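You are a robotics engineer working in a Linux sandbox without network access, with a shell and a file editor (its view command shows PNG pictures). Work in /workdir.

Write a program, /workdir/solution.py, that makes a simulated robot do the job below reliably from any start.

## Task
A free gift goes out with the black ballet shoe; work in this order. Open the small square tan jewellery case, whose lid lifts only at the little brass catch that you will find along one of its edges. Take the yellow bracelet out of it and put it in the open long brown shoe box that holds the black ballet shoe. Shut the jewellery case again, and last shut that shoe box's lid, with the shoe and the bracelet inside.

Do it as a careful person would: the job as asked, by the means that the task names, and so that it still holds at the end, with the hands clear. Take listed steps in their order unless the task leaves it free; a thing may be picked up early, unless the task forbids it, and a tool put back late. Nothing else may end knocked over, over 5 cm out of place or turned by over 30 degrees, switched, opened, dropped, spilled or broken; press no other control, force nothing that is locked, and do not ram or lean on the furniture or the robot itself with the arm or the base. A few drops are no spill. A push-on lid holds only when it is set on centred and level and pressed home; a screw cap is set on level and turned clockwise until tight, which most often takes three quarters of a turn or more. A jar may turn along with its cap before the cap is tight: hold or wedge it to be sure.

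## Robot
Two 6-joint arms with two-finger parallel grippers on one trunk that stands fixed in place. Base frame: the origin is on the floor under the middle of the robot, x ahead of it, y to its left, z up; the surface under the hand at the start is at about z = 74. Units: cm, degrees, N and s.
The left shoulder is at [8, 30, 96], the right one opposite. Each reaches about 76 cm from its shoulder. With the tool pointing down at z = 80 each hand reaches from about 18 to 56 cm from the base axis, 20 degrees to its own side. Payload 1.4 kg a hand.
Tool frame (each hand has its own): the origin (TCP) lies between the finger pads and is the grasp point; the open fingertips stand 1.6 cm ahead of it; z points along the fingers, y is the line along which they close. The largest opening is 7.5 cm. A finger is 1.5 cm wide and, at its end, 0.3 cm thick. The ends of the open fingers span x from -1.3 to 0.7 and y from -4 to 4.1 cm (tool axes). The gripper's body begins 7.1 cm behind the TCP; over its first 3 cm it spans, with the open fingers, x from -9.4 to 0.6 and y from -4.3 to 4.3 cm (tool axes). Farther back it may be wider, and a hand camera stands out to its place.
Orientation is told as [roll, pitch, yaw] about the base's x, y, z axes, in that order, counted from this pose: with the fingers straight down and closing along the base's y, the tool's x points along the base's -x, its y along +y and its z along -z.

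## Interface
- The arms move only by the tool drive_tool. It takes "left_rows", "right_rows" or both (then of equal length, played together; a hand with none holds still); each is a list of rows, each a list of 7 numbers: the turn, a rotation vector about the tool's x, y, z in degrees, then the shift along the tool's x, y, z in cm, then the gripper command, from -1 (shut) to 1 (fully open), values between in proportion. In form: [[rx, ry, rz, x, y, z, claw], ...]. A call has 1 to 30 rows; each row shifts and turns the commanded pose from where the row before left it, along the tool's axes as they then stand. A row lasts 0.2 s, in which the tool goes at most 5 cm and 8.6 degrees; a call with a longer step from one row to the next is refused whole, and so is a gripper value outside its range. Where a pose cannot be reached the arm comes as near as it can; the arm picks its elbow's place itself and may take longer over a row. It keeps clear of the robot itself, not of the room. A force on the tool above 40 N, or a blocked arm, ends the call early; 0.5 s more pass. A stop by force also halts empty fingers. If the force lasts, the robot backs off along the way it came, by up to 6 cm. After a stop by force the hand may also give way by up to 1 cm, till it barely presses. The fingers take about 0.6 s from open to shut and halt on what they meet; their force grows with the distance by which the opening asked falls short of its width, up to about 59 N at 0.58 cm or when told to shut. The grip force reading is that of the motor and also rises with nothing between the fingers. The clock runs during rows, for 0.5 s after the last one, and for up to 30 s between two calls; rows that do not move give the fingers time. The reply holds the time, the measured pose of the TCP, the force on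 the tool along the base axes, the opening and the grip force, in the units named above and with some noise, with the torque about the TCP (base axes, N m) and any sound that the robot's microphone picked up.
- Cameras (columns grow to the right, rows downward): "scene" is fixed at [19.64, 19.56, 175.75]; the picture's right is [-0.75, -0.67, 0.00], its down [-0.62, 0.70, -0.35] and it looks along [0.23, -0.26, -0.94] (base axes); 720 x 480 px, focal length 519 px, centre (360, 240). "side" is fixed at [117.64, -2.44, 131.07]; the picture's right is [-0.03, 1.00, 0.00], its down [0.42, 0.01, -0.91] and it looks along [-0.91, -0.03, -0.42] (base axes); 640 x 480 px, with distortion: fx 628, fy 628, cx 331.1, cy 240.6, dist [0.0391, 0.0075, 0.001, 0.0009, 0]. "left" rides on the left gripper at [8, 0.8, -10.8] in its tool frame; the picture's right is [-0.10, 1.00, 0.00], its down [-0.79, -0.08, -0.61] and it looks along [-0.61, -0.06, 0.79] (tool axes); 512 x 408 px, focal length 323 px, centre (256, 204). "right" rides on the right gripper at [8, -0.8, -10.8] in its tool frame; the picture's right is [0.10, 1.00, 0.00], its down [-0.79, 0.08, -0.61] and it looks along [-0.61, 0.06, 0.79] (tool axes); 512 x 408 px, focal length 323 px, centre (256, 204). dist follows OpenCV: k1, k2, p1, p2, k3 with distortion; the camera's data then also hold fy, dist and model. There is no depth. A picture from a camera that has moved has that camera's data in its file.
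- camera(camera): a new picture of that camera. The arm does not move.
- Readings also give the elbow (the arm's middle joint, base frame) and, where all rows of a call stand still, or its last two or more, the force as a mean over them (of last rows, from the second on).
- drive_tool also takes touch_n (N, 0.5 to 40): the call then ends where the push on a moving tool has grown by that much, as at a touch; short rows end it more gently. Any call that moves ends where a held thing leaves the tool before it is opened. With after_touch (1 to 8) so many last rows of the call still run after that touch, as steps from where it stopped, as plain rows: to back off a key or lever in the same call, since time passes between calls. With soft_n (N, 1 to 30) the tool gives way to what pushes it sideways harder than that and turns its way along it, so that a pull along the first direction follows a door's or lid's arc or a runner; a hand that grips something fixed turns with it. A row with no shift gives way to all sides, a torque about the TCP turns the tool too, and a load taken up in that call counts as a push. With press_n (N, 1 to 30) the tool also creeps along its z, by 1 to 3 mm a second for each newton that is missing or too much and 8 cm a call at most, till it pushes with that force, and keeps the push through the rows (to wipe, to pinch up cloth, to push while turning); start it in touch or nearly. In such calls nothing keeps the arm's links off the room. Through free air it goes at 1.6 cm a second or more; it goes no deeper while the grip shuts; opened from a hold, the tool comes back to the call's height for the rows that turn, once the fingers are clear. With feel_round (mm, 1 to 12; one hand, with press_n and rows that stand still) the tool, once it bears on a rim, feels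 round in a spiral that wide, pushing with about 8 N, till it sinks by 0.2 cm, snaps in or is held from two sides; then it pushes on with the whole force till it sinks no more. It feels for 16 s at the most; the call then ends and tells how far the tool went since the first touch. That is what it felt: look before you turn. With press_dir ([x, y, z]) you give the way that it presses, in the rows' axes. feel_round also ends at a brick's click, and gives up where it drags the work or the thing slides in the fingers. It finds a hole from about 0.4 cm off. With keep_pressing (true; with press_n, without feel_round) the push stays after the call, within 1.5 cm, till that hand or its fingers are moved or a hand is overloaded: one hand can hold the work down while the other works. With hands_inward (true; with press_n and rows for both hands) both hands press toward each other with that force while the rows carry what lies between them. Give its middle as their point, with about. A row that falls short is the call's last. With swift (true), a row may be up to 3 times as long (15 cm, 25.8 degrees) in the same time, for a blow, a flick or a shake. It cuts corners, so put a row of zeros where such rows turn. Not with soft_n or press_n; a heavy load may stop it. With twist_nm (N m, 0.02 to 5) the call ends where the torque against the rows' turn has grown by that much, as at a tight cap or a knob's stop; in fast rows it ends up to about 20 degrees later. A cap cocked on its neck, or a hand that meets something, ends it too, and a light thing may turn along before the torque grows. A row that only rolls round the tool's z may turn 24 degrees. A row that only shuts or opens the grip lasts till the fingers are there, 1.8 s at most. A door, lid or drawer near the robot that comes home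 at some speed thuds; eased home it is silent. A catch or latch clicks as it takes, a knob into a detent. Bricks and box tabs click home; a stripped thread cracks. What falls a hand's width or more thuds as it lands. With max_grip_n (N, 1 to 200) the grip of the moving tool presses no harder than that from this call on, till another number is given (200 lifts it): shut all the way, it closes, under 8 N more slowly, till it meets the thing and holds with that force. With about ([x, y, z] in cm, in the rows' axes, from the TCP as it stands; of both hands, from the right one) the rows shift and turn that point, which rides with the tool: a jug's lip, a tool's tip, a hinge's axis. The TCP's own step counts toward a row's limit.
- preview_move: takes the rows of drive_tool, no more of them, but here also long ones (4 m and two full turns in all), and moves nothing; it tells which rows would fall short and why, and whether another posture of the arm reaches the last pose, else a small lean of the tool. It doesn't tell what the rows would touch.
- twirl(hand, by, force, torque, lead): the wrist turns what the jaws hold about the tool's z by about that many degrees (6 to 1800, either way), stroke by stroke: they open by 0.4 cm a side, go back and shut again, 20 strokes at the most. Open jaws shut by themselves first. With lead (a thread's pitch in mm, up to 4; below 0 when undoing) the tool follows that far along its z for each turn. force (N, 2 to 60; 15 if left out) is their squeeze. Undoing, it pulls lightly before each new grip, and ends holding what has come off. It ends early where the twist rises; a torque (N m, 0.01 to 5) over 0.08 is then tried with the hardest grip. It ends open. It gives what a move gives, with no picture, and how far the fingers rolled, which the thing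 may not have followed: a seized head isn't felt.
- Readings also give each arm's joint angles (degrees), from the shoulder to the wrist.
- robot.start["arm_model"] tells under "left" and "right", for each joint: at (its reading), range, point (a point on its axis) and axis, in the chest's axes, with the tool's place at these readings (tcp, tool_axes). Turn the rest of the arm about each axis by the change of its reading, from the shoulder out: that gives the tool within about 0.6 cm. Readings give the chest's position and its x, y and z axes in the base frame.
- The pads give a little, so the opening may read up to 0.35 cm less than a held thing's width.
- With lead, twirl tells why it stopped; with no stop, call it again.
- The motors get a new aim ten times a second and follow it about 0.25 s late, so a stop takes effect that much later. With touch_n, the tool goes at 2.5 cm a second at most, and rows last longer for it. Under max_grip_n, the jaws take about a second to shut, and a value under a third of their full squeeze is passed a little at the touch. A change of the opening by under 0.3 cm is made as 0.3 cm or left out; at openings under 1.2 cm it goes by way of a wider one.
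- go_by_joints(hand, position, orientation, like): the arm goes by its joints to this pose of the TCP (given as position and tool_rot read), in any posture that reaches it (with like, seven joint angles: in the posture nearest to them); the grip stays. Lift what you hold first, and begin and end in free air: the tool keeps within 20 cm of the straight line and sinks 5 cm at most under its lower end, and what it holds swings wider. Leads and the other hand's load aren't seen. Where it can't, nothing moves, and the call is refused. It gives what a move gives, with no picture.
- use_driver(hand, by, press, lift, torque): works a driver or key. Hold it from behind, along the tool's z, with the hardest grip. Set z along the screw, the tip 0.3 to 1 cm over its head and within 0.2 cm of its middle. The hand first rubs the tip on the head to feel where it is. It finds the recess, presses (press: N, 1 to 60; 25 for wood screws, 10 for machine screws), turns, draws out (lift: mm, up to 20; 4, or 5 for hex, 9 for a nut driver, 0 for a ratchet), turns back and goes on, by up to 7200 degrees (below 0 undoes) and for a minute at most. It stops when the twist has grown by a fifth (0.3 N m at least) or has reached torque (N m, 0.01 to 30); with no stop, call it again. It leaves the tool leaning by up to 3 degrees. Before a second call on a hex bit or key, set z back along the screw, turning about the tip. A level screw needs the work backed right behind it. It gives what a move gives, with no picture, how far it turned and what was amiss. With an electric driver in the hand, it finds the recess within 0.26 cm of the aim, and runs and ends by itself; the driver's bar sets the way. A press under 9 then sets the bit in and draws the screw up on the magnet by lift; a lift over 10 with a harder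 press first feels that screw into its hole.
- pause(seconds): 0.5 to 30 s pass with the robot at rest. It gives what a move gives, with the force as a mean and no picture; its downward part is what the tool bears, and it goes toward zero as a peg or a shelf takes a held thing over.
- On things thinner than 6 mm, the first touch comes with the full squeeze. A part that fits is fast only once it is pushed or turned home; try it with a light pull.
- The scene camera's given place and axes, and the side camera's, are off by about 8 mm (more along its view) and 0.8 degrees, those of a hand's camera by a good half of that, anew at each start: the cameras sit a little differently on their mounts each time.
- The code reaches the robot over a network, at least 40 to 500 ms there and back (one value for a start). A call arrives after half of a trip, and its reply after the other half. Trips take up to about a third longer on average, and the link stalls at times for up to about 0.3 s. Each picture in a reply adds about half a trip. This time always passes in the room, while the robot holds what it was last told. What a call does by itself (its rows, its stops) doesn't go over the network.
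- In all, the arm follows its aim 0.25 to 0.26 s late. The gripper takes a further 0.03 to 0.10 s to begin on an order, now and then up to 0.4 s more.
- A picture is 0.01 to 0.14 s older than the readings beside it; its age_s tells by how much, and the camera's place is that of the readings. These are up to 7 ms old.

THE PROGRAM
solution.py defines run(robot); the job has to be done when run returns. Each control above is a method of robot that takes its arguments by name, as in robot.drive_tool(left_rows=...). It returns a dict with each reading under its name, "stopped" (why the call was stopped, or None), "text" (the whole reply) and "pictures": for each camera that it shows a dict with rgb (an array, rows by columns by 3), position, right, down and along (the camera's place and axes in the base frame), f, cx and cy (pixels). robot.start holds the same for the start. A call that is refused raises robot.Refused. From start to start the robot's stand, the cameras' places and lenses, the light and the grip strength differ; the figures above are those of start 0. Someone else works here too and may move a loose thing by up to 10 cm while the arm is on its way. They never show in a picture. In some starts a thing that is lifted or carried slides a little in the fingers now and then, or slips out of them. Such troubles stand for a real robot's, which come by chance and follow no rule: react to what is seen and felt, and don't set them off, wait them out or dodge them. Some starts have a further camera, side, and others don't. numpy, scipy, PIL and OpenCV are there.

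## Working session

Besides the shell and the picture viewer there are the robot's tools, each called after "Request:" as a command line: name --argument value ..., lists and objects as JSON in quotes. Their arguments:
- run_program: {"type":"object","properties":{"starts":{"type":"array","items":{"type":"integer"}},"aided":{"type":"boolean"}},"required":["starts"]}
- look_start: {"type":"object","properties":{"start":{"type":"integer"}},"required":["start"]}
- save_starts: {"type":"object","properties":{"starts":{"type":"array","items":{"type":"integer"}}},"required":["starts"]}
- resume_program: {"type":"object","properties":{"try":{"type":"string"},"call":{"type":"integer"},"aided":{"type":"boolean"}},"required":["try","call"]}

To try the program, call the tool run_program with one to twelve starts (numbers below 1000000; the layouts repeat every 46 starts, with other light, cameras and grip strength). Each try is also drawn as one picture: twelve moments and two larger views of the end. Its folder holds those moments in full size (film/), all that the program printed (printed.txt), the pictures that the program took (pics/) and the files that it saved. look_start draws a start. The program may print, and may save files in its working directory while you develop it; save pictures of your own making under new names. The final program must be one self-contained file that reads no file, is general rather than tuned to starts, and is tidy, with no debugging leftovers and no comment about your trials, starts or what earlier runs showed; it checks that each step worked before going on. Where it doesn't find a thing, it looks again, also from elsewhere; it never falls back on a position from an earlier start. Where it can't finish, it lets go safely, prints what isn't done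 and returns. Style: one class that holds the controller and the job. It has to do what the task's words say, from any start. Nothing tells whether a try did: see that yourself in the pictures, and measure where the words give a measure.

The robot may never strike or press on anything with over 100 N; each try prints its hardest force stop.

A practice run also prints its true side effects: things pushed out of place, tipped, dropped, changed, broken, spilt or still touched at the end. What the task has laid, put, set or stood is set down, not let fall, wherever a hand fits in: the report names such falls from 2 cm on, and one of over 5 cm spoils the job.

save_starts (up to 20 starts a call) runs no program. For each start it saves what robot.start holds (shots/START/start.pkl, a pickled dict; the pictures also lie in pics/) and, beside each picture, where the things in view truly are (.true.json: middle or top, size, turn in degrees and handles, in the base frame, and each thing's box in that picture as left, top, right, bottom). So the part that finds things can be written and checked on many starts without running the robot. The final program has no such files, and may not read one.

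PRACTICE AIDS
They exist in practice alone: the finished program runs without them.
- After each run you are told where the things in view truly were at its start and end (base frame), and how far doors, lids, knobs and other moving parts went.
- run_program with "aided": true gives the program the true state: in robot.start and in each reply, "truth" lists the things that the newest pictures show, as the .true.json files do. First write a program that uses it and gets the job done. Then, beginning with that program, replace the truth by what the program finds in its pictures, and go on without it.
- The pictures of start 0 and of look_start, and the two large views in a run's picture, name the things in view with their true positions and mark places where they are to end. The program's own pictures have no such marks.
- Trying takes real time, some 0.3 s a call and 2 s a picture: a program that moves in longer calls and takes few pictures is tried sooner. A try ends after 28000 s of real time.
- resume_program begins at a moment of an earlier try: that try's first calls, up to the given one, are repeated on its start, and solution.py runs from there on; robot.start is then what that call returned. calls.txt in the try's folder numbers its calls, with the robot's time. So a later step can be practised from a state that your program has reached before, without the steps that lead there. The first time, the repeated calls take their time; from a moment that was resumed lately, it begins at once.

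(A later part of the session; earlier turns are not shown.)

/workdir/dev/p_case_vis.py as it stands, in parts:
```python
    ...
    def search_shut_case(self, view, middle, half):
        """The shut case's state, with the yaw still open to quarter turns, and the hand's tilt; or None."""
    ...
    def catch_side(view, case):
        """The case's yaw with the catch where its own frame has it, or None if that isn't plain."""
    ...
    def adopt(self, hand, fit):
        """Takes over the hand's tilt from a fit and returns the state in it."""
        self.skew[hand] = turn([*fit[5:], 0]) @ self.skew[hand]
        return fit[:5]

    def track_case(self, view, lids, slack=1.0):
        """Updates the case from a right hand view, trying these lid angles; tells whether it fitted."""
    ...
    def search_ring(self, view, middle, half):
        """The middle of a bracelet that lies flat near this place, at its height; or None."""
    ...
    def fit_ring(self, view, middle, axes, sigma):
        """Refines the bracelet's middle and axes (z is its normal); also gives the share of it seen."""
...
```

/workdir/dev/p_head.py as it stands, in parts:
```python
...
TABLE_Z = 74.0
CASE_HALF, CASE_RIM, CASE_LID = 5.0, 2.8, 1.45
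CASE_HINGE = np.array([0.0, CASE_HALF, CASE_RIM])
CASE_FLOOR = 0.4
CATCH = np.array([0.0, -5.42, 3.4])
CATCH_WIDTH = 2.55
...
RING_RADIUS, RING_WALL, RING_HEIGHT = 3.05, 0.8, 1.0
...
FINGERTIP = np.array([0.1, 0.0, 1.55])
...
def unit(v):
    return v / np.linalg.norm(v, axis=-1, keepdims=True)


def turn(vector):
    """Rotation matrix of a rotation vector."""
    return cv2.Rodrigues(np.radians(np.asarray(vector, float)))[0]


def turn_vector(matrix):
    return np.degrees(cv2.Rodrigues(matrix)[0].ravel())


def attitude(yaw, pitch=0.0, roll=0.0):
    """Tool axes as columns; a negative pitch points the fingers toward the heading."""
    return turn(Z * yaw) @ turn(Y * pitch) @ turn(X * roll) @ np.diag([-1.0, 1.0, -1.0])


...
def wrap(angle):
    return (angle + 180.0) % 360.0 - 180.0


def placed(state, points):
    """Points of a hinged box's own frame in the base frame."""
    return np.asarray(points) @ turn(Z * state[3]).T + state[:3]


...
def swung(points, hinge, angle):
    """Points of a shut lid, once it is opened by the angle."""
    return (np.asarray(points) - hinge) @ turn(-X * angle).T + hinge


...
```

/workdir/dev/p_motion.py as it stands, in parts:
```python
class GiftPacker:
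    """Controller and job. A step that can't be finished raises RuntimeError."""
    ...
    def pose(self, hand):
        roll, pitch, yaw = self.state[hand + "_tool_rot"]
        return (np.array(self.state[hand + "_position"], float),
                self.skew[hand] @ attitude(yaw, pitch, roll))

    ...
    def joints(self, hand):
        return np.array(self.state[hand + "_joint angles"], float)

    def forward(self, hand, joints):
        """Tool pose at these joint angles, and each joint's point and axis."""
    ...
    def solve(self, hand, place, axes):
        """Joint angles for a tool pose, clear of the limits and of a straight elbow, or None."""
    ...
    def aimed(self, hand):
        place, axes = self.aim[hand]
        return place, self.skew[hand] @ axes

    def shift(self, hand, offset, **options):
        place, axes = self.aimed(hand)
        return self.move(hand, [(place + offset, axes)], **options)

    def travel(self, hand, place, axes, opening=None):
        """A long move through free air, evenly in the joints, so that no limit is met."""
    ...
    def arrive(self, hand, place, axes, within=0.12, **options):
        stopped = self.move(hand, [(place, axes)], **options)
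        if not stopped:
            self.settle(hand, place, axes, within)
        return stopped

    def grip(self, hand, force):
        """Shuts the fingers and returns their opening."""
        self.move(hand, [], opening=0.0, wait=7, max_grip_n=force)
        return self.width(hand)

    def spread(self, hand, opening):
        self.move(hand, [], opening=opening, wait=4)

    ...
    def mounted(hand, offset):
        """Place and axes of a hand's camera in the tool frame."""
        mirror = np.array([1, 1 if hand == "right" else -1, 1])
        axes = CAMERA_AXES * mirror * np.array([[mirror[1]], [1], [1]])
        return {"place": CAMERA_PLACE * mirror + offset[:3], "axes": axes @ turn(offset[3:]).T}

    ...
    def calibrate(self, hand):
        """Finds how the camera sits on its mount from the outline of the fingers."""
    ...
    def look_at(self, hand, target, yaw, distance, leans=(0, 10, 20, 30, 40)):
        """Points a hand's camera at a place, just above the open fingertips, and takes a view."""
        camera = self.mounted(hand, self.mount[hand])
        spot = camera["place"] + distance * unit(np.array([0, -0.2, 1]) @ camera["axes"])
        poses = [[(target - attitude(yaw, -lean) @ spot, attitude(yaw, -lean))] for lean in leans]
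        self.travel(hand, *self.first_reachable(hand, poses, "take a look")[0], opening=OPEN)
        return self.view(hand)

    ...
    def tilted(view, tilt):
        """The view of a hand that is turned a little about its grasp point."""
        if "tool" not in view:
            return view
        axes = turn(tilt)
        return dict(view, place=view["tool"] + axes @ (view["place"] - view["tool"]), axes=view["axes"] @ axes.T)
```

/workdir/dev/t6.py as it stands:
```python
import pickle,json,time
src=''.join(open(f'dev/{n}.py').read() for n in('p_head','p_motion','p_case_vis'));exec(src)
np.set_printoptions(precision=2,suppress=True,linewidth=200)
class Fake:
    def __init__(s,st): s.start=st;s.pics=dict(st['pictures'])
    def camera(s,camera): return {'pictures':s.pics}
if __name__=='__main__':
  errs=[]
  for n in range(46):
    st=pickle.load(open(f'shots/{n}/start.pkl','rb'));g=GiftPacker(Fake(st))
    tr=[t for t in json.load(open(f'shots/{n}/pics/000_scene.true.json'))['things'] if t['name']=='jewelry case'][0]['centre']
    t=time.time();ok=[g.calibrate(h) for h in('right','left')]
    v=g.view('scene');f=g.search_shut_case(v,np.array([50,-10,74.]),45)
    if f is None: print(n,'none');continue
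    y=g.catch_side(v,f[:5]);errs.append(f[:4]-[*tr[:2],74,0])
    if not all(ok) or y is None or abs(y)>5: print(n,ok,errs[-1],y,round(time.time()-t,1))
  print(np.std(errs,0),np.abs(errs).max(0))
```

View /workdir/start0/pics/000_scene.png

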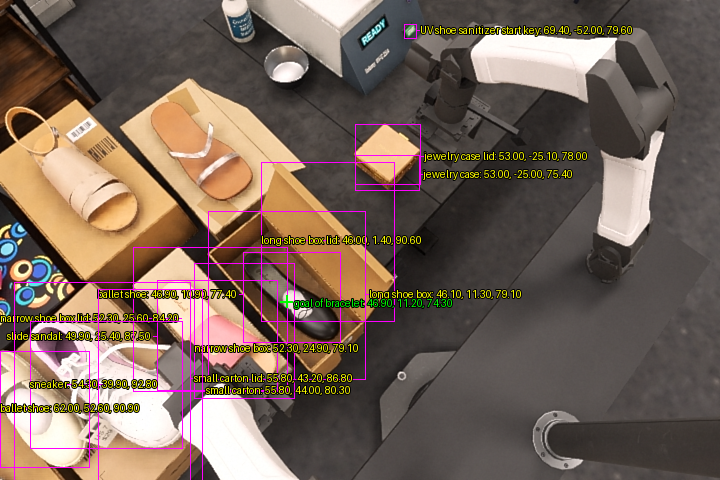

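View /workdir/start0/pics/000_side.png

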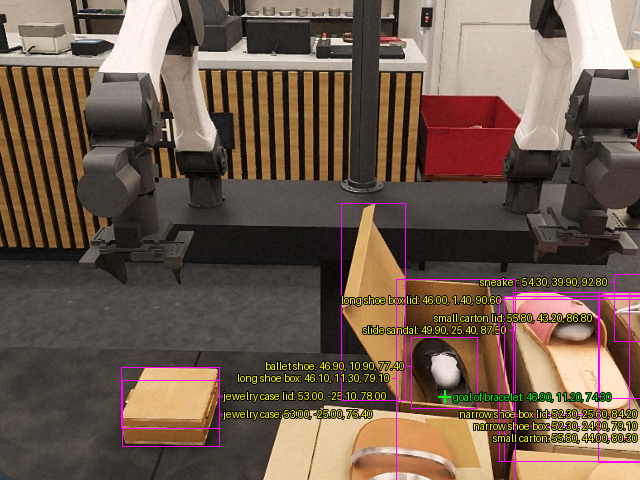

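```bash
cd /workdir; ls runs/005_start1 runs/005_start1/pics; cat runs/005_start1/printed.txt | head -80; cat dev/lib0.py dev/lib1.py; cat shots/2/pics/000_scene.true.json | head -c 3500
```

```text
runs/005_start1:
a.pkl
a.png
b0.pkl
b0.png
b1.pkl
b1.png
b3.pkl
b3.png
c.pkl
c.png
calls.txt
d.pkl
d.png
e.pkl
e.png
film
film.png
pics
printed.txt
s0.pkl
s0.png
s10.pkl
s10.png
s100.pkl
s100.png
s25.pkl
s25.png
s45.pkl
s45.png
s65.pkl
s65.png
s99.pkl
s99.png
sc.pkl
sc.png
solution.py

runs/005_start1/pics:
000_left.json
000_left.png
000_right.json
000_right.png
000_scene.json
000_scene.png
000_side.json
000_side.png
002_right.json
002_right.png
007_right.json
007_right.png
016_right.json
016_right.png
020_right.json
020_right.png
021_side.json
021_side.png
024_right.json
024_right.png
026_side.json
026_side.png
028_side.json
028_side.png
031_side.json
031_side.png
033_side.json
033_side.png
034_right.json
034_right.png
036_side.json
036_side.png
039_side.json
039_side.png
040_right.json
040_right.png
041_scene.json
041_scene.png
over t 3.4 p [ 47.99 -28.51  85.68] err [-0.01 -0.09  0.28] [-0.3 -0.2 -0.4] F [-2.9, 0.8, -1.0] w 7.5 0.1 stop None 
[ 47.69 -19.99  74.5 ] [ 3.04  2.91 -3.12] 0.1251054113846724 0.9142857142857143
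near t 5.1 p [ 47.62 -28.03  81.53] err [0.01 0.15 0.33] [-0.6 -0.5  0.2] F [-4.6, 0.9, 2.5] w 4.9 0.2 stop None 
    settle 0 [-0.01 -0.15 -0.33] [ 0.64  0.51 -0.2 ]
    settle 1 [ 0.2  -0.    0.17] [ 0.06 -0.25 -0.14]
    settle 2 [-0.03  0.05 -0.  ] [-0.01 -0.02 -0.04]
[ 47.96 -19.94  74.82] [ 3.94  3.5  -2.89] 0.21417726837248036 0.7210526315789474
tab in tool [ 0.34 -0.27  4.26]
near t 7.5 p [ 47.98 -27.7   79.63] err [ 0.11 -0.32  0.49] [-0.5 -0.7 -0.1] F [-1.9, -1.2, 1.7] w 4.9 0.1 stop None 
    settle 0 [-0.11  0.32 -0.49] [0.53 0.73 0.12]
    settle 1 [ 0.09 -0.03  0.01] [-0.05 -0.01  0.06]
    settle 2 [ 0.12 -0.04  0.05] [-0.06 -0.08  0.09]
    settle 3 [-0.04 -0.09  0.08] [-0.06 -0.08  0.09]
    settle 4 [-0.03 -0.07  0.08] [-0.06 -0.08  0.09]
    settle 5 [-0.03 -0.08  0.07] [-0.06 -0.08 -0.01]
[ 47.99 -19.89  74.81] [ 3.67  3.62 -2.67] 0.24729481835983766 0.45685279187817257
tab in tool [-0.46 -0.05  2.14]
near t 13.0 p [ 48.32 -26.62  78.65] err [ 0.42 -0.19  0.63] [ 0.1 -1.  -0.2] F [1.0, -2.0, 0.8] w 4.9 0.0 stop None 
    settle 0 [-0.42  0.19 -0.63] [-0.13  1.03  0.19]
    settle 1 [0.05 0.12 0.08] [0.18 0.05 0.2 ]
    settle 2 [ 0.03 -0.    0.07] [0.18 0.05 0.1 ]
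[ 48.02 -19.56  74.67] [ 3.79  3.62 -2.84] 0.1936242567346197 0.3804878048780488
tab in tool [-0.74 -0.04  1.03]
   TRUTH s0 [('jewelry case lid', [48.0, -19.9, 78.0], -0.0, None, ''), ('bracelet', [48.0, -19.8, 74.9], 0, -90.0, [7.5, 7.5, 1.0]), ('long shoe box lid', [41.0, 6.4, 90.6], 120.0, None, ''), ('jewelry case', [48.0, -19.8, 75.4], 0, 0.0, ''), ('long shoe box', [41.1, 16.3, 79.1], 0, -96.0, '')]
shut t 18.1 p [ 47.79 -26.37  77.8 ] err [ 0.18 -0.19  0.22] [-0.1  0.  -0.2] F [-4.8, 0.2, 0.7] w 2.56 14.4 stop None 
arc10 t 19.6 p [ 47.6  -26.1   79.02] err [-0.01 -0.06 -0.55] [ 0.5  0.1 -0.2] F [6.1, -2.6, -1.4] w 2.56 15.2 stop None 
   TRUTH s10 [('jewelry case lid', [47.9, -19.6, 78.5], 6.5, None, ''), ('bracelet', [47.9, -19.7, 74.9], 0, -91.0, [7.5, 7.5, 1.0]), ('long shoe box lid', [41.0, 6.4, 90.6], 120.0, None, ''), ('jewelry case', [47.9, -19.6, 75.4], 0, -1.0, ''), ('long shoe box', [41.1, 16.3, 79.1], 0, -96.0, '')]
arc25 t 21.4 p [ 47.31 -25.34  81.55] err [-0.3  -0.14 -0.88] [ 0.3  0.6 -0.2] F [4.7, -0.5, -2.6] w 2.56 15.5 stop None 
   TRUTH s25 [('jewelry case lid', [47.7, -19.0, 79.7], 20.3, None, ''), ('bracelet', [47.7, -19.7, 74.9], 0, -91.0, [7.5, 7.5, 1.0]), ('long shoe box lid', [41.0, 6.4, 90.6], 120.0, None, ''), ('jewelry case', [47.7, -19.7, 75.4], 0, -2.0, ''), ('long shoe box', [41.1, 16.3, 79.1], 0, -96.0, '')]
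arc45 t 23.7 p [ 47.18 -23.09  85.54] err [-0.43 -0.11 -0.17] [ 0.4  0.6 -0.2] F [0.0, -1.0, -2.2] w 2.56 15.3 stop None 
   TRUTH s45 [('jewelry case lid', [47.6, -17.8, 81.5], 45.8, None, ''), ('bracelet', [47.7, -19.9, 75.1], 1, -92.0, [7.5, 7.5, 1.0]), ('long shoe box lid', [41.0, 6.4, 90.6], 120.0, None, ''), ('jewelry case', [47.6, -19.9, 75.6], 1, -2.0, ''), ('long shoe box', [41.1, 16.3, 79.1], 0, -96.0, '')]
arc65 t 25.9 p [ 47.29 -19.78  87.88] err [-0.32 -0.01 -0.16] [ 1.   0.9 -0.3] F [-11.2, -7.0, -2.9] w 2.56 15.2 stop None 
   TRUTH s65 [('jewelry case lid', [47.9, -15.8, 82.4], 65.8, None, ''), ('bracelet', [48.0, -19.5, 75.3], 3, -92.0, [7.5, 7.5, 1.0]), ('long shoe box lid', [41.0, 6.4, 90.6], 120.0, None, ''), ('jewelry case', [47.9, -19.5, 75.8], 3, -2.0, ''), ('long shoe box', [41.1, 16.3, 79.1], 0, -96.0, '')]
open t 28.1 p [ 47.44 -19.72  88.08] err [-0.17  0.05  0.04] [ 1.   0.6 -0.3] F [-4.3, -2.6, -0.6] w 4.86 0.2 stop None 
   TRUTH s99 [('jewelry case lid', [48.1, -15.5, 81.9], 66.7, None, ''), ('bracelet', [48.0, -19.6, 74.9], 0, -92.0, [7.5, 7.5, 1.0]), ('long shoe box lid', [41.0, 6.4, 90.6], 120.0, None, ''), ('jewelry case', [47.9, -19.6, 75.4], 0, -2.0, ''), ('long shoe box', [41.1, 16.3, 79.1], 0, -96.0, '')]
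 t 29.3 p [ 47.71 -25.54  91.57] err [ 0.1   0.23 -0.47] [ 0.5  0.3 -0.3] F [4.4, 1.9, -1.0] w 4.86 0.1 stop None 
   TRUTH s100 [('jewelry case lid', [48.1, -15.5, 81.9], 66.7, None, ''), ('bracelet', [48.0, -19.6, 74.9], 0, -92.0, [7.5, 7.5, 1.0]), ('long shoe box lid', [41.0, 6.4, 90.6], 120.0, None, ''), ('jewelry case', [47.9, -19.6, 75.4], 0, -2.0, ''), ('long shoe box', [41.1, 16.3, 79.1], 0, -96.0, '')]
import numpy as np, cv2, pickle, time
from scipy.spatial.transform import Rotation as Rot
R0=np.diag([-1.,1.,-1.])
def rpy(r,p,y): return Rot.from_euler('xyz',[r,p,y],degrees=True).as_matrix()@R0
def rv(v): return Rot.from_rotvec(v,degrees=True).as_matrix()
def torv(R): return Rot.from_matrix(R).as_rotvec(degrees=True)
def frame(z,y):
    z=np.array(z,float);z/=np.linalg.norm(z);y=np.array(y,float);y-=z*(y@z);y/=np.linalg.norm(y)
    return np.column_stack([np.cross(y,z),y,z])
class Arm:
    def __init__(s,m,chest=(0,0,96)):
        s.at=np.array(m['at']);s.rng=np.array(m['range']);s.pt=np.array(m['point'])+chest;s.ax=np.array(m['axis'])
        s.tcp=np.array(m['tcp'])+chest;s.R=np.array(m['tool_axes']).T
    def fk(s,q,pts=False):
        R=np.eye(3);t=np.zeros(3);P=[]
        for i in range(7):
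            P.append(R@s.pt[i]+t)
            Ri=rv(s.ax[i]*(q[i]-s.at[i]))
            t=t+R@(s.pt[i]-Ri@s.pt[i]);R=R@Ri
        if pts: return np.array(P)
        return R@s.tcp+t,R@s.R
    def ik(s,p,R,q0=None):
        from scipy.optimize import least_squares
        idx=[0,1,3,4,5,6]
        def f(x):
            q=np.zeros(7);q[idx]=x
            a,b=s.fk(q);return np.r_[a-p,torv(b.T@R)*0.3]
        q0=s.at if q0 is None else np.array(q0)
        x0=np.clip(q0[idx],s.rng[idx,0]+1e-3,s.rng[idx,1]-1e-3)
        r=least_squares(f,x0,bounds=(s.rng[idx,0],s.rng[idx,1]))
        q=np.zeros(7);q[idx]=r.x
        return q,np.linalg.norm(r.fun)
class Dev:
    def __init__(s,robot):
        s.r=robot;s.last=robot.start;s.n=0
        s.cmd={h:s.pose(h) for h in('left','right')}
        s.claw={'left':1.,'right':1.}
    def pose(s,h): return np.array(s.last[h+'_position']),rpy(*s.last[h+'_tool_rot'])
    def say(s,h,tag=''):
        l=s.last;p,R=s.pose(h);c,Rc=s.cmd[h]
        print(tag,'t',l['time'],'p',p,'rot',l[h+'_tool_rot'],'err',np.round(p-c,2),np.round(torv(R@Rc.T),1),'F',l[h+'_ft_force'],'w',l[h+'_gripper_width'],l[h+'_grasp_force'],'q',l[h+'_joint angles'],'stop',l['stopped'],list(l.get('pictures',{})))
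        extra=[x for x in l['text'].split('\n') if not x.startswith(('left_','right_','time','chest'))]
        if extra: print('    ',extra)
    def path(s,h,way,claw=None,step=3.0,turn=7.0,hold=0,tag='',**kw):
        if claw is not None: s.claw[h]=claw
        rows=[];p0,Ra=s.cmd[h]
        for p,R in way:
            p=np.array(p,float);w=torv(Ra.T@R)
            n=max(1,int(np.ceil(max(np.linalg.norm(p-p0)/step,np.linalg.norm(w)/turn))))
            d=(p-p0)/n
            for i in range(n):
                rows.append([*(w/n),*(Ra.T@d),s.claw[h]]);Ra=Ra@rv(w/n)
            p0,Ra=p,R
        rows+=[[0,0,0,0,0,0,s.claw[h]]]*hold
        rows=[[float(x) for x in r] for r in rows]
        s.cmd[h]=(p0,Ra)
        while rows:
            s.last=s.r.drive_tool(**{h+'_rows':rows[:30]},**kw);rows=rows[30:]
            if s.last['stopped']:
                s.say(h,tag);s.cmd[h]=s.pose(h);return s.last
        s.say(h,tag)
        return s.last
    def go(s,h,p,R=None,**kw): return s.path(h,[(p,s.cmd[h][1] if R is None else R)],**kw)
    def snap(s,cam,name):
        r=s.r.camera(camera=cam)
        p=r['pictures'][cam]
        pickle.dump({'pic':{k:p[k] for k in p},'read':{k:v for k,v in r.items() if k!='pictures'}},open(f'{name}.pkl','wb'))
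        cv2.imwrite(f'{name}.png',p['rgb'][:,:,::-1])
        return r
    def thing(s,name,r=None):
        r=r or s.r.start
        tr=r['truth']
        if isinstance(tr,dict): tr=tr.get('things',tr)
        return [t for t in tr if t['name']==name and 'top' not in t]
np.set_printoptions(precision=2,suppress=True,linewidth=200)
class Dev2(Dev):
    def __init__(s,robot):
        super().__init__(robot)
        s.mount={'right':calib(robot.start['pictures']['right']['rgb'],7.5),'left':calib(robot.start['pictures']['left']['rgb'],7.5,-1)}
        s.quiet=False
    def say(s,h,tag=''):
        if s.quiet: return
        l=s.last;p,R=s.pose(h);c,Rc=s.cmd[h]
        extra=[x for x in l['text'].split('\n') if not x.startswith(('left','right','time','chest'))]
        print(tag,'t',l['time'],'p',p,'err',p-c,np.round(torv(R@Rc.T),1),'F',l[h+'_ft_force'],'w',l[h+'_gripper_width'],l[h+'_grasp_force'],'stop',l['stopped'],extra or '')
    def look(s,h,name):
        r=s.snap(h,name);s.tr=r
        return fixpic(r['pictures'][h],s.mount[h],h,s.pose(h))
    def settle(s,h,p,R,tol=.08,n=6,tag='settle'):
        for i in range(n):
            a,Ra=s.pose(h);e=p-a;w=torv(R@Ra.T)
            print('   ',tag,i,e,w)
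            if np.linalg.norm(e)<tol and np.linalg.norm(w)<1.2: break
            c,Rc=s.cmd[h];s.quiet=True
            s.go(h,c+e*.8,rv(w*.6)@Rc);s.quiet=False
    def truth(s,cam,name):
        r=s.snap(cam,name)
        print('   TRUTH',name,[(t['name'],t['centre'],t.get('now',t.get('tilt')),t.get('yaw'),t.get('size') if 'brac' in t['name'] else '') for t in r['truth'] if t['name'].startswith(('jewelry','brac','long')) and 'centre' in t])
        return r
{"time_s": 0.0, "things": [{"name": "jewelry case lid", "centre": [53.0, -15.1, 78.0], "handles": [[53.0, -20.4, 77.4]], "moves": "turns", "axis": [-1.0, 0.0, 0.0], "pivot": [53.0, -10.0, 76.8], "now": -0.0, "shut_open": [0.0, 100.0], "box": [204, 324, 277, 392]}, {"name": "long shoe box", "top": [46.9, 21.2, 74.3], "size": [11.8, 28.2], "yaw": -96.0}, {"name": "long shoe box lid", "centre": [46.0, 11.4, 90.6], "handles": [[45.7, 9.1, 96.1]], "moves": "turns", "axis": [1.0, -0.1, 0.0], "pivot": [46.3, 14.8, 84.3], "now": 120.0, "shut_open": [0.0, 150.0], "box": [378, 194, 444, 415]}, {"name": "slide sandal", "centre": [49.9, 35.4, 87.5], "size": [9.5, 25.4, 6.0], "yaw": -91.0, "tilt": 0, "foot_top_z": [84.5, 90.5], "box": [540, 321, 607, 440]}, {"name": "narrow shoe box lid", "centre": [52.3, 35.6, 84.2], "handles": [[52.6, 40.5, 83.5]], "moves": "turns", "axis": [1.0, -0.05, 0.0], "pivot": [52.0, 29.6, 84.3], "now": -0.0, "shut_open": [0.0, 150.0], "box": [531, 322, 611, 480]}, {"name": "long shoe box", "centre": [46.1, 21.3, 79.1], "size": [12.8, 30.8, 10.2], "yaw": -96.0, "tilt": 0, "foot_top_z": [74.0, 84.2], "box": [415, 233, 523, 437]}, {"name": "ballet shoe", "centre": [46.9, 20.9, 77.4], "size": [7.6, 23.6, 6.1], "yaw": -90.0, "tilt": 0, "foot_top_z": [74.3, 80.4], "box": [441, 273, 488, 413]}, {"name": "narrow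 shoe box", "centre": [52.3, 34.9, 79.1], "size": [10.6, 30.0, 10.2], "yaw": -93.0, "tilt": 0, "foot_top_z": [74.0, 84.2], "box": [514, 274, 605, 480]}, {"name": "jewelry case", "centre": [53.0, -15.0, 75.4], "size": [10.0, 10.0, 2.8], "yaw": 0.0, "tilt": 0, "foot_top_z": [74.0, 76.8], "box": [208, 332, 279, 395]}, {"name": "sneaker", "centre": [54.3, 49.9, 92.8], "size": [17.8, 26.8, 11.7], "yaw": -87.0, "tilt": 0, "foot_top_z": [87.0, 98.7], "box": [618, 288, 720, 480]}, {"name": "small carton lid", "centre": [55.8, 53.2, 86.8], "handles": [[56.0, 43.1, 86.0]], "moves": "turns", "axis": [-1.0, -0.02, 0.0], "pivot": [55.6, 64.6, 86.8], "now": -0.0, "shut_open": [0.0, 150.0], "box": [616, 283, 720, 480]}, {"name": "small carton", "centre": [55.8, 54.0, 80.3], "size": [21.2, 33.0, 12.7], "yaw": -89.0, "tilt": 0, "foot_top_z": [74.0, 86.7], "box": [606, 283, 647, 480]}, {"name": "UV shoe sanitizer start key", "centre": [69.4, -42.0, 79.6], "handles": [[69.0, -42.0, 79.8]], "moves": "slides", "axis": [0.85, 0.0, -0.52], "now": -0.0, "shut_open": [0.0, 0.5], "box": [28, 446, 54, 457]}, {"name": "jewelled sandal", "centre": [79.2, 12.5, 86.7], "size": [10.6, 26.6, 4.4], "yaw": -96.0, "tilt": 0, "foot_top_z": [84.5, 88.9], "box": [382, 450, 453, 480]}, {"name": "worn shoe box lid", "centre": [78.0, 10.2, 84.2], "handles": [[77.9, 3.4, 83.5]], "moves": "turns", "axis": [-1.0, 0.1, 0.0], "pivot": [79.6, 21.2, 84.3], "now": -0.0, "shut_open": [0.0, 150.0], "box": [319, 416, 486, 480]}, {"name": "worn shoe box", "centre": [78.8, 12.4, 79.1], "size": [17.6, 31.8, 10.2], "yaw": -96.0, "tilt": 0, "foot_top_z": [74.0, 84.2]}]}
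```

```bash
cd /workdir; cat > dev/p_job.py <<'EOF'

    # ---------------------------------------------------------------- the case

    def look_at_case(self, yaw=None):
        yaw = self.case[3] + 90 if yaw is None else yaw
        return self.look_at("right", self.case[:3] + Z * CASE_RIM, yaw, 30)

    def find_case(self):
        """Finds the shut case and the edge with its catch."""
        for yaw in (90, 0, 45, -60):
            rough = self.search_shut_case(self.view("scene"), np.array([50.0, -10.0, TABLE_Z]), 35)
            if rough is None:
                continue
            self.case = rough[:5]
            view = self.look_at_case(yaw)
            fit = self.search_shut_case(view, self.case[:3], 14)
            if fit is None:
                continue
            catch = self.catch_side(self.tilted(view, [*fit[5:], 0]), fit[:5])
            self.case = self.adopt("right", fit)
            if catch is not None:
                self.case[3] = catch
                return
        raise RuntimeError("the jewellery case or its catch wasn't found")

    def check_case(self):
        """Looks at the case from the front and returns its lid's angle."""
        view = self.look_at_case()
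        if not self.track_case(view, (0, 25, 50, 75, 95)):
            self.find_case()
        return self.case[4]

    def lift_by_catch(self):
        """Pinches the catch by its ends and swings the lid half open."""
        def pinch(offset):
            axes = turn(Z * self.case[3]) @ attitude(90, -40)
            return placed(self.case, CATCH + offset) - axes @ [-0.55, 0, 0.75], axes

        self.travel("right", *pinch([0, -3, 8]), opening=5.0)
        for offset in ([0, -1.5, 3.5], [0, -1.2, 0.3]):
            if self.arrive("right", *pinch(offset), within=0.2) or not self.track_case(self.view("right"), [0]):
                self.shift("right", turn(Z * self.case[3]) @ [0, -2, 6])
                return
        self.arrive("right", *pinch([0, 0, 0]))
        if abs(self.grip("right", 15) - CATCH_WIDTH) < 0.4:
            place, axes = self.pose("right")
            hinge, line = placed(self.case, CASE_HINGE), turn(Z * self.case[3]) @ -X
            self.move("right", [(hinge + turn(line * angle) @ (place - hinge), turn(line * angle) @ axes)
                                for angle in np.arange(2.5, 56, 2.5)])
        self.spread("right", 5.0)
        self.shift("right", turn(Z * self.case[3]) @ [0, -5, 4])

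    def push_case_open(self):
        """Pushes the half open lid upright with the slanted edge of the shut fingers."""
        axes = turn(Z * self.case[3]) @ attitude(90, -45)

        def touching(angle, offset=(0, 0, 0)):
            edge = swung([0, -CASE_HALF, CASE_RIM], CASE_HINGE, angle)
            return placed(self.case, edge + offset) - axes @ [-1.5, 0, 0], axes

        lid = self.case[4]
        self.travel("right", *touching(lid, [0, -5, 4]), opening=0.0)
        self.move("right", [touching(lid, [0, -2, -0.5])])
        self.move("right", [touching(angle) for angle in np.arange(lid, 99, 3.0)], step=0.7)
        self.move("right", [touching(97, [0, -4, 3])])

    def open_case(self):
        self.find_case()
        for _ in range(7):
            if self.case[4] > 86:
                return
            if self.case[4] < 30:
                self.lift_by_catch()
            else:
                self.push_case_open()
            self.check_case()
        raise RuntimeError("the jewellery case didn't open")

    def pick_bracelet(self):
        """Takes the bracelet by its wall, in a front corner of the case."""
        view = self.look_at_case()
        self.track_case(view, [self.case[4]])
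        ring = self.search_ring(self.view("right"), self.case[:3] + Z * (CASE_FLOOR + RING_HEIGHT / 2), 3)
        print("ring", ring)
        yaw = self.case[3] - 45
        outward = turn(Z * yaw) @ -Y

        def grasp(height, out, lean):
            axes = attitude(yaw, -lean)
            tip = ring + outward * (RING_RADIUS + out) + Z * (height - RING_HEIGHT / 2)
            return tip - axes @ FINGERTIP, axes

        lean = 20
        self.travel("right", *grasp(15, 1, lean), opening=5.0)
        for height in (7, 3.5):
            self.arrive("right", *grasp(height, 0.3, lean), within=0.2)
            view = self.view("right")
            ring, _, share = self.fit_ring(view, ring, np.eye(3), [1, 1, 0.3, 0.1, 0.1])
            print("ring", ring, share)
        self.arrive("right", *grasp(3.2, 0.2, lean), opening=2.2)
        self.arrive("right", *grasp(1.5, 0.1, lean))
        self.view("right")
        self.arrive("right", *grasp(0.2, -0.1, lean))
        self.view("right")
        width = self.grip("right", 30)
        self.view("right")
        self.shift("right", Z * 4, step=1.0)
        self.view("right")
        self.shift("right", Z * 12 + outward * 2)
        self.view("right")
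EOF
cat > dev/p_dev.py <<'EOF'


import pickle
np.set_printoptions(precision=2, suppress=True, linewidth=200)


class Spy:
    def __init__(s, robot):
        s.r, s.start, s.Refused, s.truth, s.n = robot, robot.start, robot.Refused, robot.start.get("truth"), 0

    def __getattr__(s, name):
        def call(**kw):
            out = getattr(s.r, name)(**kw)
            s.n += 1
            s.last = out
            if out.get("truth"):
                s.truth = out["truth"]
            if name != "camera":
                extra = [x for x in out["text"].split("\n") if not x.startswith(("left", "right", "time", "chest"))]
                if extra:
                    print("    TEXT", extra)
            return out
        return call


class Dev(GiftPacker):
    verbose = True

    def __init__(s, robot):
        super().__init__(Spy(robot))
        s.k = 0
        s.insettle = False

    def settle(s, hand, place, axes, within=0.12):
        s.insettle = True
        n = s.robot.n
        super().settle(hand, place, axes, within)
        s.insettle = False
        if s.verbose:
            print("   settle", s.robot.n - n, s.pose(hand)[0] - place)

    def move(s, hand, path, *a, **kw):
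        out = super().move(hand, path, *a, **kw)
        if out or (s.verbose and not s.insettle):
            p, R = s.pose(hand)
            c, Rc = s.aimed(hand)
            print(f"  #{s.robot.n} t{s.state['time']} {hand[0]} p", p, "err", p - c, turn_vector(R @ Rc.T).round(1),
                  "F", s.state[hand + "_ft_force"], "w", s.width(hand), s.state[hand + "_grasp_force"], out or "")
        return out

    def view(s, camera):
        v = super().view(camera)
        s.k += 1
        d = dict(v, rgb=np.asarray(s.robot.last["pictures"][camera]["rgb"]), free=v["free"].astype(np.uint8), camera=camera,
                 truth=s.robot.last.get("truth"), case=None if s.case is None else s.case.copy(),
                 box=None if s.box is None else s.box.copy(), poses={h: s.pose(h) for h in s.model}, skew=dict(s.skew))
        pickle.dump(d, open(f"v{s.k:02d}_{camera}.pkl", "wb"))
        tr = [(t["name"].replace("jewelry ", "").replace("long shoe ", ""), t["centre"], t.get("now", t.get("tilt")), t.get("yaw"))
              for t in s.robot.last.get("truth") or [] if t["name"].startswith(("jewelry", "brac", "long")) and "centre" in t]
        print(f" VIEW {s.k} #{s.robot.n} {camera}", tr)
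        return v

    def thing(s, name):
        return [t for t in s.robot.start["truth"] if t["name"] == name and "top" not in t][0]


def logged(name):
    def method(s, *a, **kw):
        if name in STEPS:
            print("==", name)
        out = getattr(GiftPacker, name)(s, *a, **kw) if not isinstance(GiftPacker.__dict__[name], staticmethod) else getattr(GiftPacker, name)(*a, **kw)
        if name not in STEPS:
            print("  ->", name, out)
        return out
    return method


STEPS = [n for n in ("find_case", "check_case", "lift_by_catch", "push_case_open", "pick_bracelet", "hand_over", "find_box",
                     "set_down", "shut_case", "shut_box", "push_shut", "find_bracelet", "check_box") if hasattr(GiftPacker, n)]
for n in STEPS + [n for n in ("calibrate", "fit_case", "catch_side", "track_case", "search_ring", "fit_box", "choose_gap") if hasattr(GiftPacker, n)]:
    setattr(Dev, n, logged(n))
EOF
cat > dev/e3.py <<'EOF'


def run(robot):
    g = Dev(robot)
    g.calibrate("right"); g.calibrate("left")
    b = g.thing("long shoe box")
    g.box = np.array([*b["centre"][:2], 74, wrap(b["yaw"] + 270), 120])
    home = g.pose("left")
    g.shift("left", Z * 8)
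    for u, z, yaw, d in ((0, 8, -6, 36), (0, 8, -6, 42), (-5, 6, -6, 32), (0, 8, -50, 36), (0, 8, -90, 36)):
        g.look_at("left", placed(g.box, [u, 1, z]), yaw, d)
    g.travel("left", home[0] + Z * 8, home[1])
    g.open_case()
    g.pick_bracelet()
    g.view("scene"); g.view("side")
EOF
cat > dev/build.sh <<'EOF'
#!/bin/bash
# usage: build.sh tail-files...
cd /workdir
cat dev/p_head.py dev/p_motion.py dev/p_case_vis.py $( [ -f dev/p_box_vis.py ] && echo dev/p_box_vis.py ) dev/p_job.py > solution.py
for f in "$@"; do cat dev/$f.py >> solution.py; done
python3 -m py_compile solution.py && wc -l solution.py
EOF
chmod +x dev/build.sh; dev/build.sh p_dev e3
python3 - <<'EOF'
import pickle,json
exec(open('/workdir/dev/t6.py').read().split("if __name__")[0])
st=pickle.load(open('shots/1/start.pkl','rb'));g=GiftPacker(Fake(st))
print(g.model['right']['range'],g.model['right']['at'])
for h in('left','right'):
    print(g.pose(h)[0],g.forward(h,g.joints(h))[0],g.solve(h,*g.pose(h)),g.joints(h))
for c in ((53,-25),(48,-20),(53,-15),(53,-20)):
    box=np.array([c[0]-6.9,c[1]+36.3,74,174,120])
    for u,z,yaw,d in ((0, 8, -6, 36), (0, 8, -6, 42), (-5, 6, -6, 32), (0, 8, -50, 36), (0, 8, -90, 36)):
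        cam=g.mounted('left',np.zeros(6));spot=cam['place']+d*unit(np.array([0,-.2,1])@cam['axes'])
        for lean in (0,10,20,30,40):
            p=placed(box,[u,1,z])-attitude(yaw,-lean)@spot
            q=g.solve('left',p,attitude(yaw,-lean))
            if q is not None: print(c,(u,z,yaw,d),lean,p,q);break
        else: print(c,(u,z,yaw,d),'none')
EOF
```

```text
762 solution.py
[[-148.0, 173.0], [-88.0, 118.0], [0.0, 0.0], [2.0, 175.0], [-88.0, 88.0], [2.0, 178.0], [-118.0, 118.0]] [0.07, 26.79, 0.0, 93.34, 60.06, 89.56, -0.2]
[30.73 30.02 88.83] [30.72 30.07 88.85] [ -0.21   7.82   0.   117.49  54.48  89.69  -0.2 ] [ -0.3   7.8   0.  117.5  54.5  89.7  -0.3]
[ 39.63 -29.86  88.43] [ 39.61 -29.84  88.45] [ 0.08 26.85  0.   93.27 60.08 89.6  -0.23] [ 0.1 26.8  0.  93.3 60.1 89.6 -0.2]
(53, -25) (0, 8, -6, 36) 10 [ 34.58  12.27 101.73] [30.75 15.25  0.   77.85 77.74 94.17 24.43]
(53, -25) (0, 8, -6, 42) 20 [ 27.07  13.32 103.56] [ 40.2   -6.88   0.    97.9   72.22 101.08  32.56]
(53, -25) (-5, 6, -6, 32) 10 [41.89 11.33 96.51] [26.74 30.61  0.   68.13 71.84 93.52 20.46]
(53, -25) (0, 8, -50, 36) 10 [ 39.15  19.65 101.73] [ 18.59  17.84   0.    74.45  79.07  84.8  -31.02]
(53, -25) (0, 8, -90, 36) 30 [46.76 27.91 96.59] [ -3.39  31.83   0.    67.06  83.01  60.03 -93.88]
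(48, -20) (0, 8, -6, 36) 10 [ 29.58  17.27 101.73] [27.2  -0.12  0.   95.41 75.3  93.6  20.91]
(48, -20) (0, 8, -6, 42) 20 [ 22.07  18.32 103.56] [ 38.37 -21.84   0.   109.    75.7  100.54  30.78]
(48, -20) (-5, 6, -6, 32) 0 [39.88 16.02 97.85] [20.67 31.48  0.   64.67 83.7  90.   14.69]
(48, -20) (0, 8, -50, 36) 10 [ 34.15  24.65 101.73] [ 12.54   3.91   0.    91.14  76.92  83.92 -37.04]
(48, -20) (0, 8, -90, 36) 20 [41.76 30.11 99.42] [ -2.66  19.69   0.    77.02  84.25  70.   -92.82]
(53, -15) (0, 8, -6, 36) 10 [ 34.58  22.27 101.73] [14.69  6.12  0.   88.81 75.12 91.5   8.57]
(53, -15) (0, 8, -6, 42) 20 [ 27.07  23.32 103.56] [ 18.43 -18.22   0.   106.9   71.73  94.22  11.71]
(53, -15) (-5, 6, -6, 32) 10 [41.89 21.33 96.51] [13.29 21.93  0.   80.83 67.29 91.26  7.18]
(53, -15) (0, 8, -50, 36) 10 [ 39.15  29.65 101.73] [  2.46  13.91   0.    79.44  79.75  82.6  -47.1 ]
(53, -15) (0, 8, -90, 36) none
(53, -20) (0, 8, -6, 36) 10 [ 34.58  17.27 101.73] [23.2   9.87  0.   84.48 76.03 92.94 16.96]
(53, -20) (0, 8, -6, 42) 20 [ 27.07  18.32 103.56] [ 30.5  -13.48   0.   103.39  71.74  98.15  23.19]
(53, -20) (-5, 6, -6, 32) 10 [41.89 16.33 96.51] [20.31 25.46  0.   75.81 69.   92.46 14.1 ]
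(53, -20) (0, 8, -50, 36) 10 [ 39.15  24.65 101.73] [ 10.74  15.08   0.    77.99  79.09  83.68 -38.83]
(53, -20) (0, 8, -90, 36) none
```

```bash
cd /workdir; sed -i 's/(0, 8, -90, 36))/(0, 8, -70, 36))/' dev/e3.py; dev/build.sh p_dev e3
```

```text
762 solution.py
```

Request:
run_program --starts '[1]' --aided true

```text
start 1: the program crashed; ended at 160 s after 140 calls; force stops 0; side effects: none; picture: runs/006_start1/film.png
truly, at the start (base frame, cm): jewelry case lid middle [48.0, -20.1, 78.0], turned to -0.0 degrees (shut 0.0, open 100.0); long shoe box top [41.9, 16.2, 74.3], turned -96.0 degrees; long shoe box lid middle [41.0, 6.4, 90.6], turned to 120.0 degrees (shut 0.0, open 150.0); slide sandal middle [44.9, 30.4, 87.5], turned -91.0 degrees; narrow shoe box lid middle [47.3, 30.6, 84.2], turned to -0.0 degrees (shut 0.0, open 150.0); jewelry case middle [48.0, -20.0, 75.4], turned 0.0 degrees; narrow shoe box middle [47.3, 29.9, 79.1], turned -93.0 degrees; long shoe box middle [41.1, 16.3, 79.1], turned -96.0 degrees; ballet shoe middle [41.9, 15.9, 77.4], turned -90.0 degrees; sneaker middle [49.3, 44.9, 92.8], turned -87.0 degrees; small carton lid middle [50.8, 48.2, 86.8], turned to -0.0 degrees (shut 0.0, open 150.0); small carton middle [50.8, 49.0, 80.3], turned -89.0 degrees; ballet shoe middle [57.0, 57.6, 90.9], turned -88.0 degrees; UV shoe sanitizer middle [83.2, -41.0, 81.7], turned -90.0 degrees; wash dish middle [80.0, -22.0, 76.3], turned -90.0 degrees
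truly, at the end (base frame, cm): jewelry case lid middle [48.0, -12.4, 81.7], turned to 97.8 degrees (shut 0.0, open 100.0); bracelet middle [48.4, -19.4, 74.9], turned -87.0 degrees; long shoe box top [41.9, 16.2, 74.3], turned -96.0 degrees; long shoe box lid middle [41.0, 6.4, 90.6], turned to 120.0 degrees (shut 0.0, open 150.0); slide sandal middle [44.9, 30.4, 87.5], turned -91.0 degrees; jewelry case middle [48.5, -19.3, 75.4], turned 4.0 degrees; narrow shoe box lid middle [47.3, 30.6, 84.2], turned to -0.0 degrees (shut 0.0, open 150.0); narrow shoe box middle [47.3, 29.9, 79.1], turned -93.0 degrees; sneaker middle [49.3, 44.9, 92.8], turned -87.0 degrees; long shoe box middle [41.1, 16.3, 79.1], turned -96.0 degrees; ballet shoe middle [41.9, 15.9, 77.4], turned -90.0 degrees; small carton lid middle [50.8, 48.2, 86.8], turned to -0.0 degrees (shut 0.0, open 150.0); small carton middle [50.8, 49.0, 80.3], turned -89.0 degrees; wash dish middle [80.0, -22.0, 76.3], turned -90.0 degrees; UV shoe sanitizer middle [83.2, -41.0, 81.7], turned -90.0 degrees; ballet shoe middle [57.0, 57.6, 90.9], turned -88.0 degrees
truly, parts that move: jewelry case lid turns from 0 (shut) to 100 (open) degrees: -0 at the start, -0 to 97.8 on the way, 97.8 at the end; long shoe box lid turns from 0 (shut) to 150 (open) degrees: 120 at the start, 120 to 120 on the way, 120 at the end; narrow shoe box lid turns from 0 (shut) to 150 (open) degrees: -0 at the start, -0 to -0 on the way, -0 at the end; small carton lid turns from 0 (shut) to 150 (open) degrees: -0 at the start, -0 to -0 on the way, -0 at the end; UV shoe sanitizer start key slides from 0 (shut) to 5 (open) mm: -0 at the start, -0 to -0 on the way, -0 at the end; worn shoe box lid turns from 0 (shut) to 150 (open)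 degrees: -0 at the start, -0 to -0 on the way, -0 at the end
4, -18.76,  74.49,   0.63,  -0.  ,   0.72,  -0.5 ]), np.float64(0.8032786885245902))
  -> track_case True
  #128 t145.7 r p [ 49.17 -26.36  78.89] err [ 0.45 -0.07  0.48] [ 0.5 -0.6 -0.3] F [-4.4, 1.6, 1.5] w 5.09 0.1 
   settle 1 [-0.03  0.08 -0.07]
 VIEW 27 #130 right [('case lid', [48.0, -12.4, 81.7], 97.8, None), ('bracelet', [48.4, -19.4, 74.9], 0, -87.0), ('box lid', [41.0, 6.4, 90.6], 120.0, None), ('case', [48.5, -19.3, 75.4], 0, 4.0), ('box', [41.1, 16.3, 79.1], 0, -96.0)]
  -> fit_case (array([ 48.63, -19.08,  74.53,   1.2 ,  -0.  ,   0.89,  -0.14]), np.float64(0.8849557522123894))
  -> track_case True
  #131 t147.3 r p [ 48.77 -25.27  78.41] err [0.01 0.13 0.26] [ 0.3 -0.1 -0.1] F [-6.8, 0.3, 1.9] w 5.09 0.2 
   settle 4 [-0.03  0.01  0.05]
  #136 t155.3 r p [ 48.83 -25.46  78.12] err [0.29 0.17 0.3 ] [ 0.3 -0.5 -0.2] F [-2.2, -1.0, 0.8] w 0.0 0.0 
  #137 t156.9 r p [ 48.83 -25.46  78.11] err [0.29 0.17 0.29] [ 0.3 -0.4 -0.1] F [-1.7, 0.3, 1.1] w 5.04 0.1 
  #138 t158.0 r p [ 48.22 -30.14  80.93] err [-0.42  0.49 -0.89] [ 0.7  1.6 -0.1] F [-1.3, -0.1, -2.9] w 5.04 0.0 
== check_case
  #139 t159.6 r p [ 49.62 -27.91  91.56] err [-0.27  0.15 -1.21] [0.4 1.2 0.1] F [-0.9, -0.2, -2.2] w 7.5 0.1 
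 VIEW 28 #140 right [('case lid', [48.0, -12.4, 81.7], 97.8, None), ('bracelet', [48.4, -19.4, 74.9], 0, -87.0), ('box lid', [41.0, 6.4, 90.6], 120.0, None), ('case', [48.5, -19.3, 75.4], 0, 4.0), ('box', [41.1, 16.3, 79.1], 0, -96.0)]
  -> fit_case (array([ 48.71, -18.41,  74.39,   0.73,  -9.99,  -1.57,   0.63]), np.float64(0.904))
  -> fit_case (array([ 48.72, -18.38,  74.27,   0.85,  -8.9 ,  -1.67,   0.52]), np.float64(0.8571428571428571))
  -> fit_case (array([ 48.75, -18.84,  74.42,   0.6 ,  83.47,  -2.81,   0.51]), np.float64(0.6153846153846154))
  -> fit_case (array([ 48.68, -19.09,  74.47,   0.51,  97.57,  -3.5 ,   0.8 ]), np.float64(0.8522167487684729))
  -> fit_case (array([ 48.68, -19.1 ,  74.45,   0.52,  97.66,  -3.56,   0.79]), np.float64(0.8522167487684729))
  -> track_case True
Traceback (most recent call last):
  File "solution.py", line 760, in run
    g.open_case()
    ~~~~~~~~~~~^^
  File "solution.py", line 633, in open_case
    raise RuntimeError("the jewellery case didn't open")
RuntimeError: the jewellery case didn't open
```

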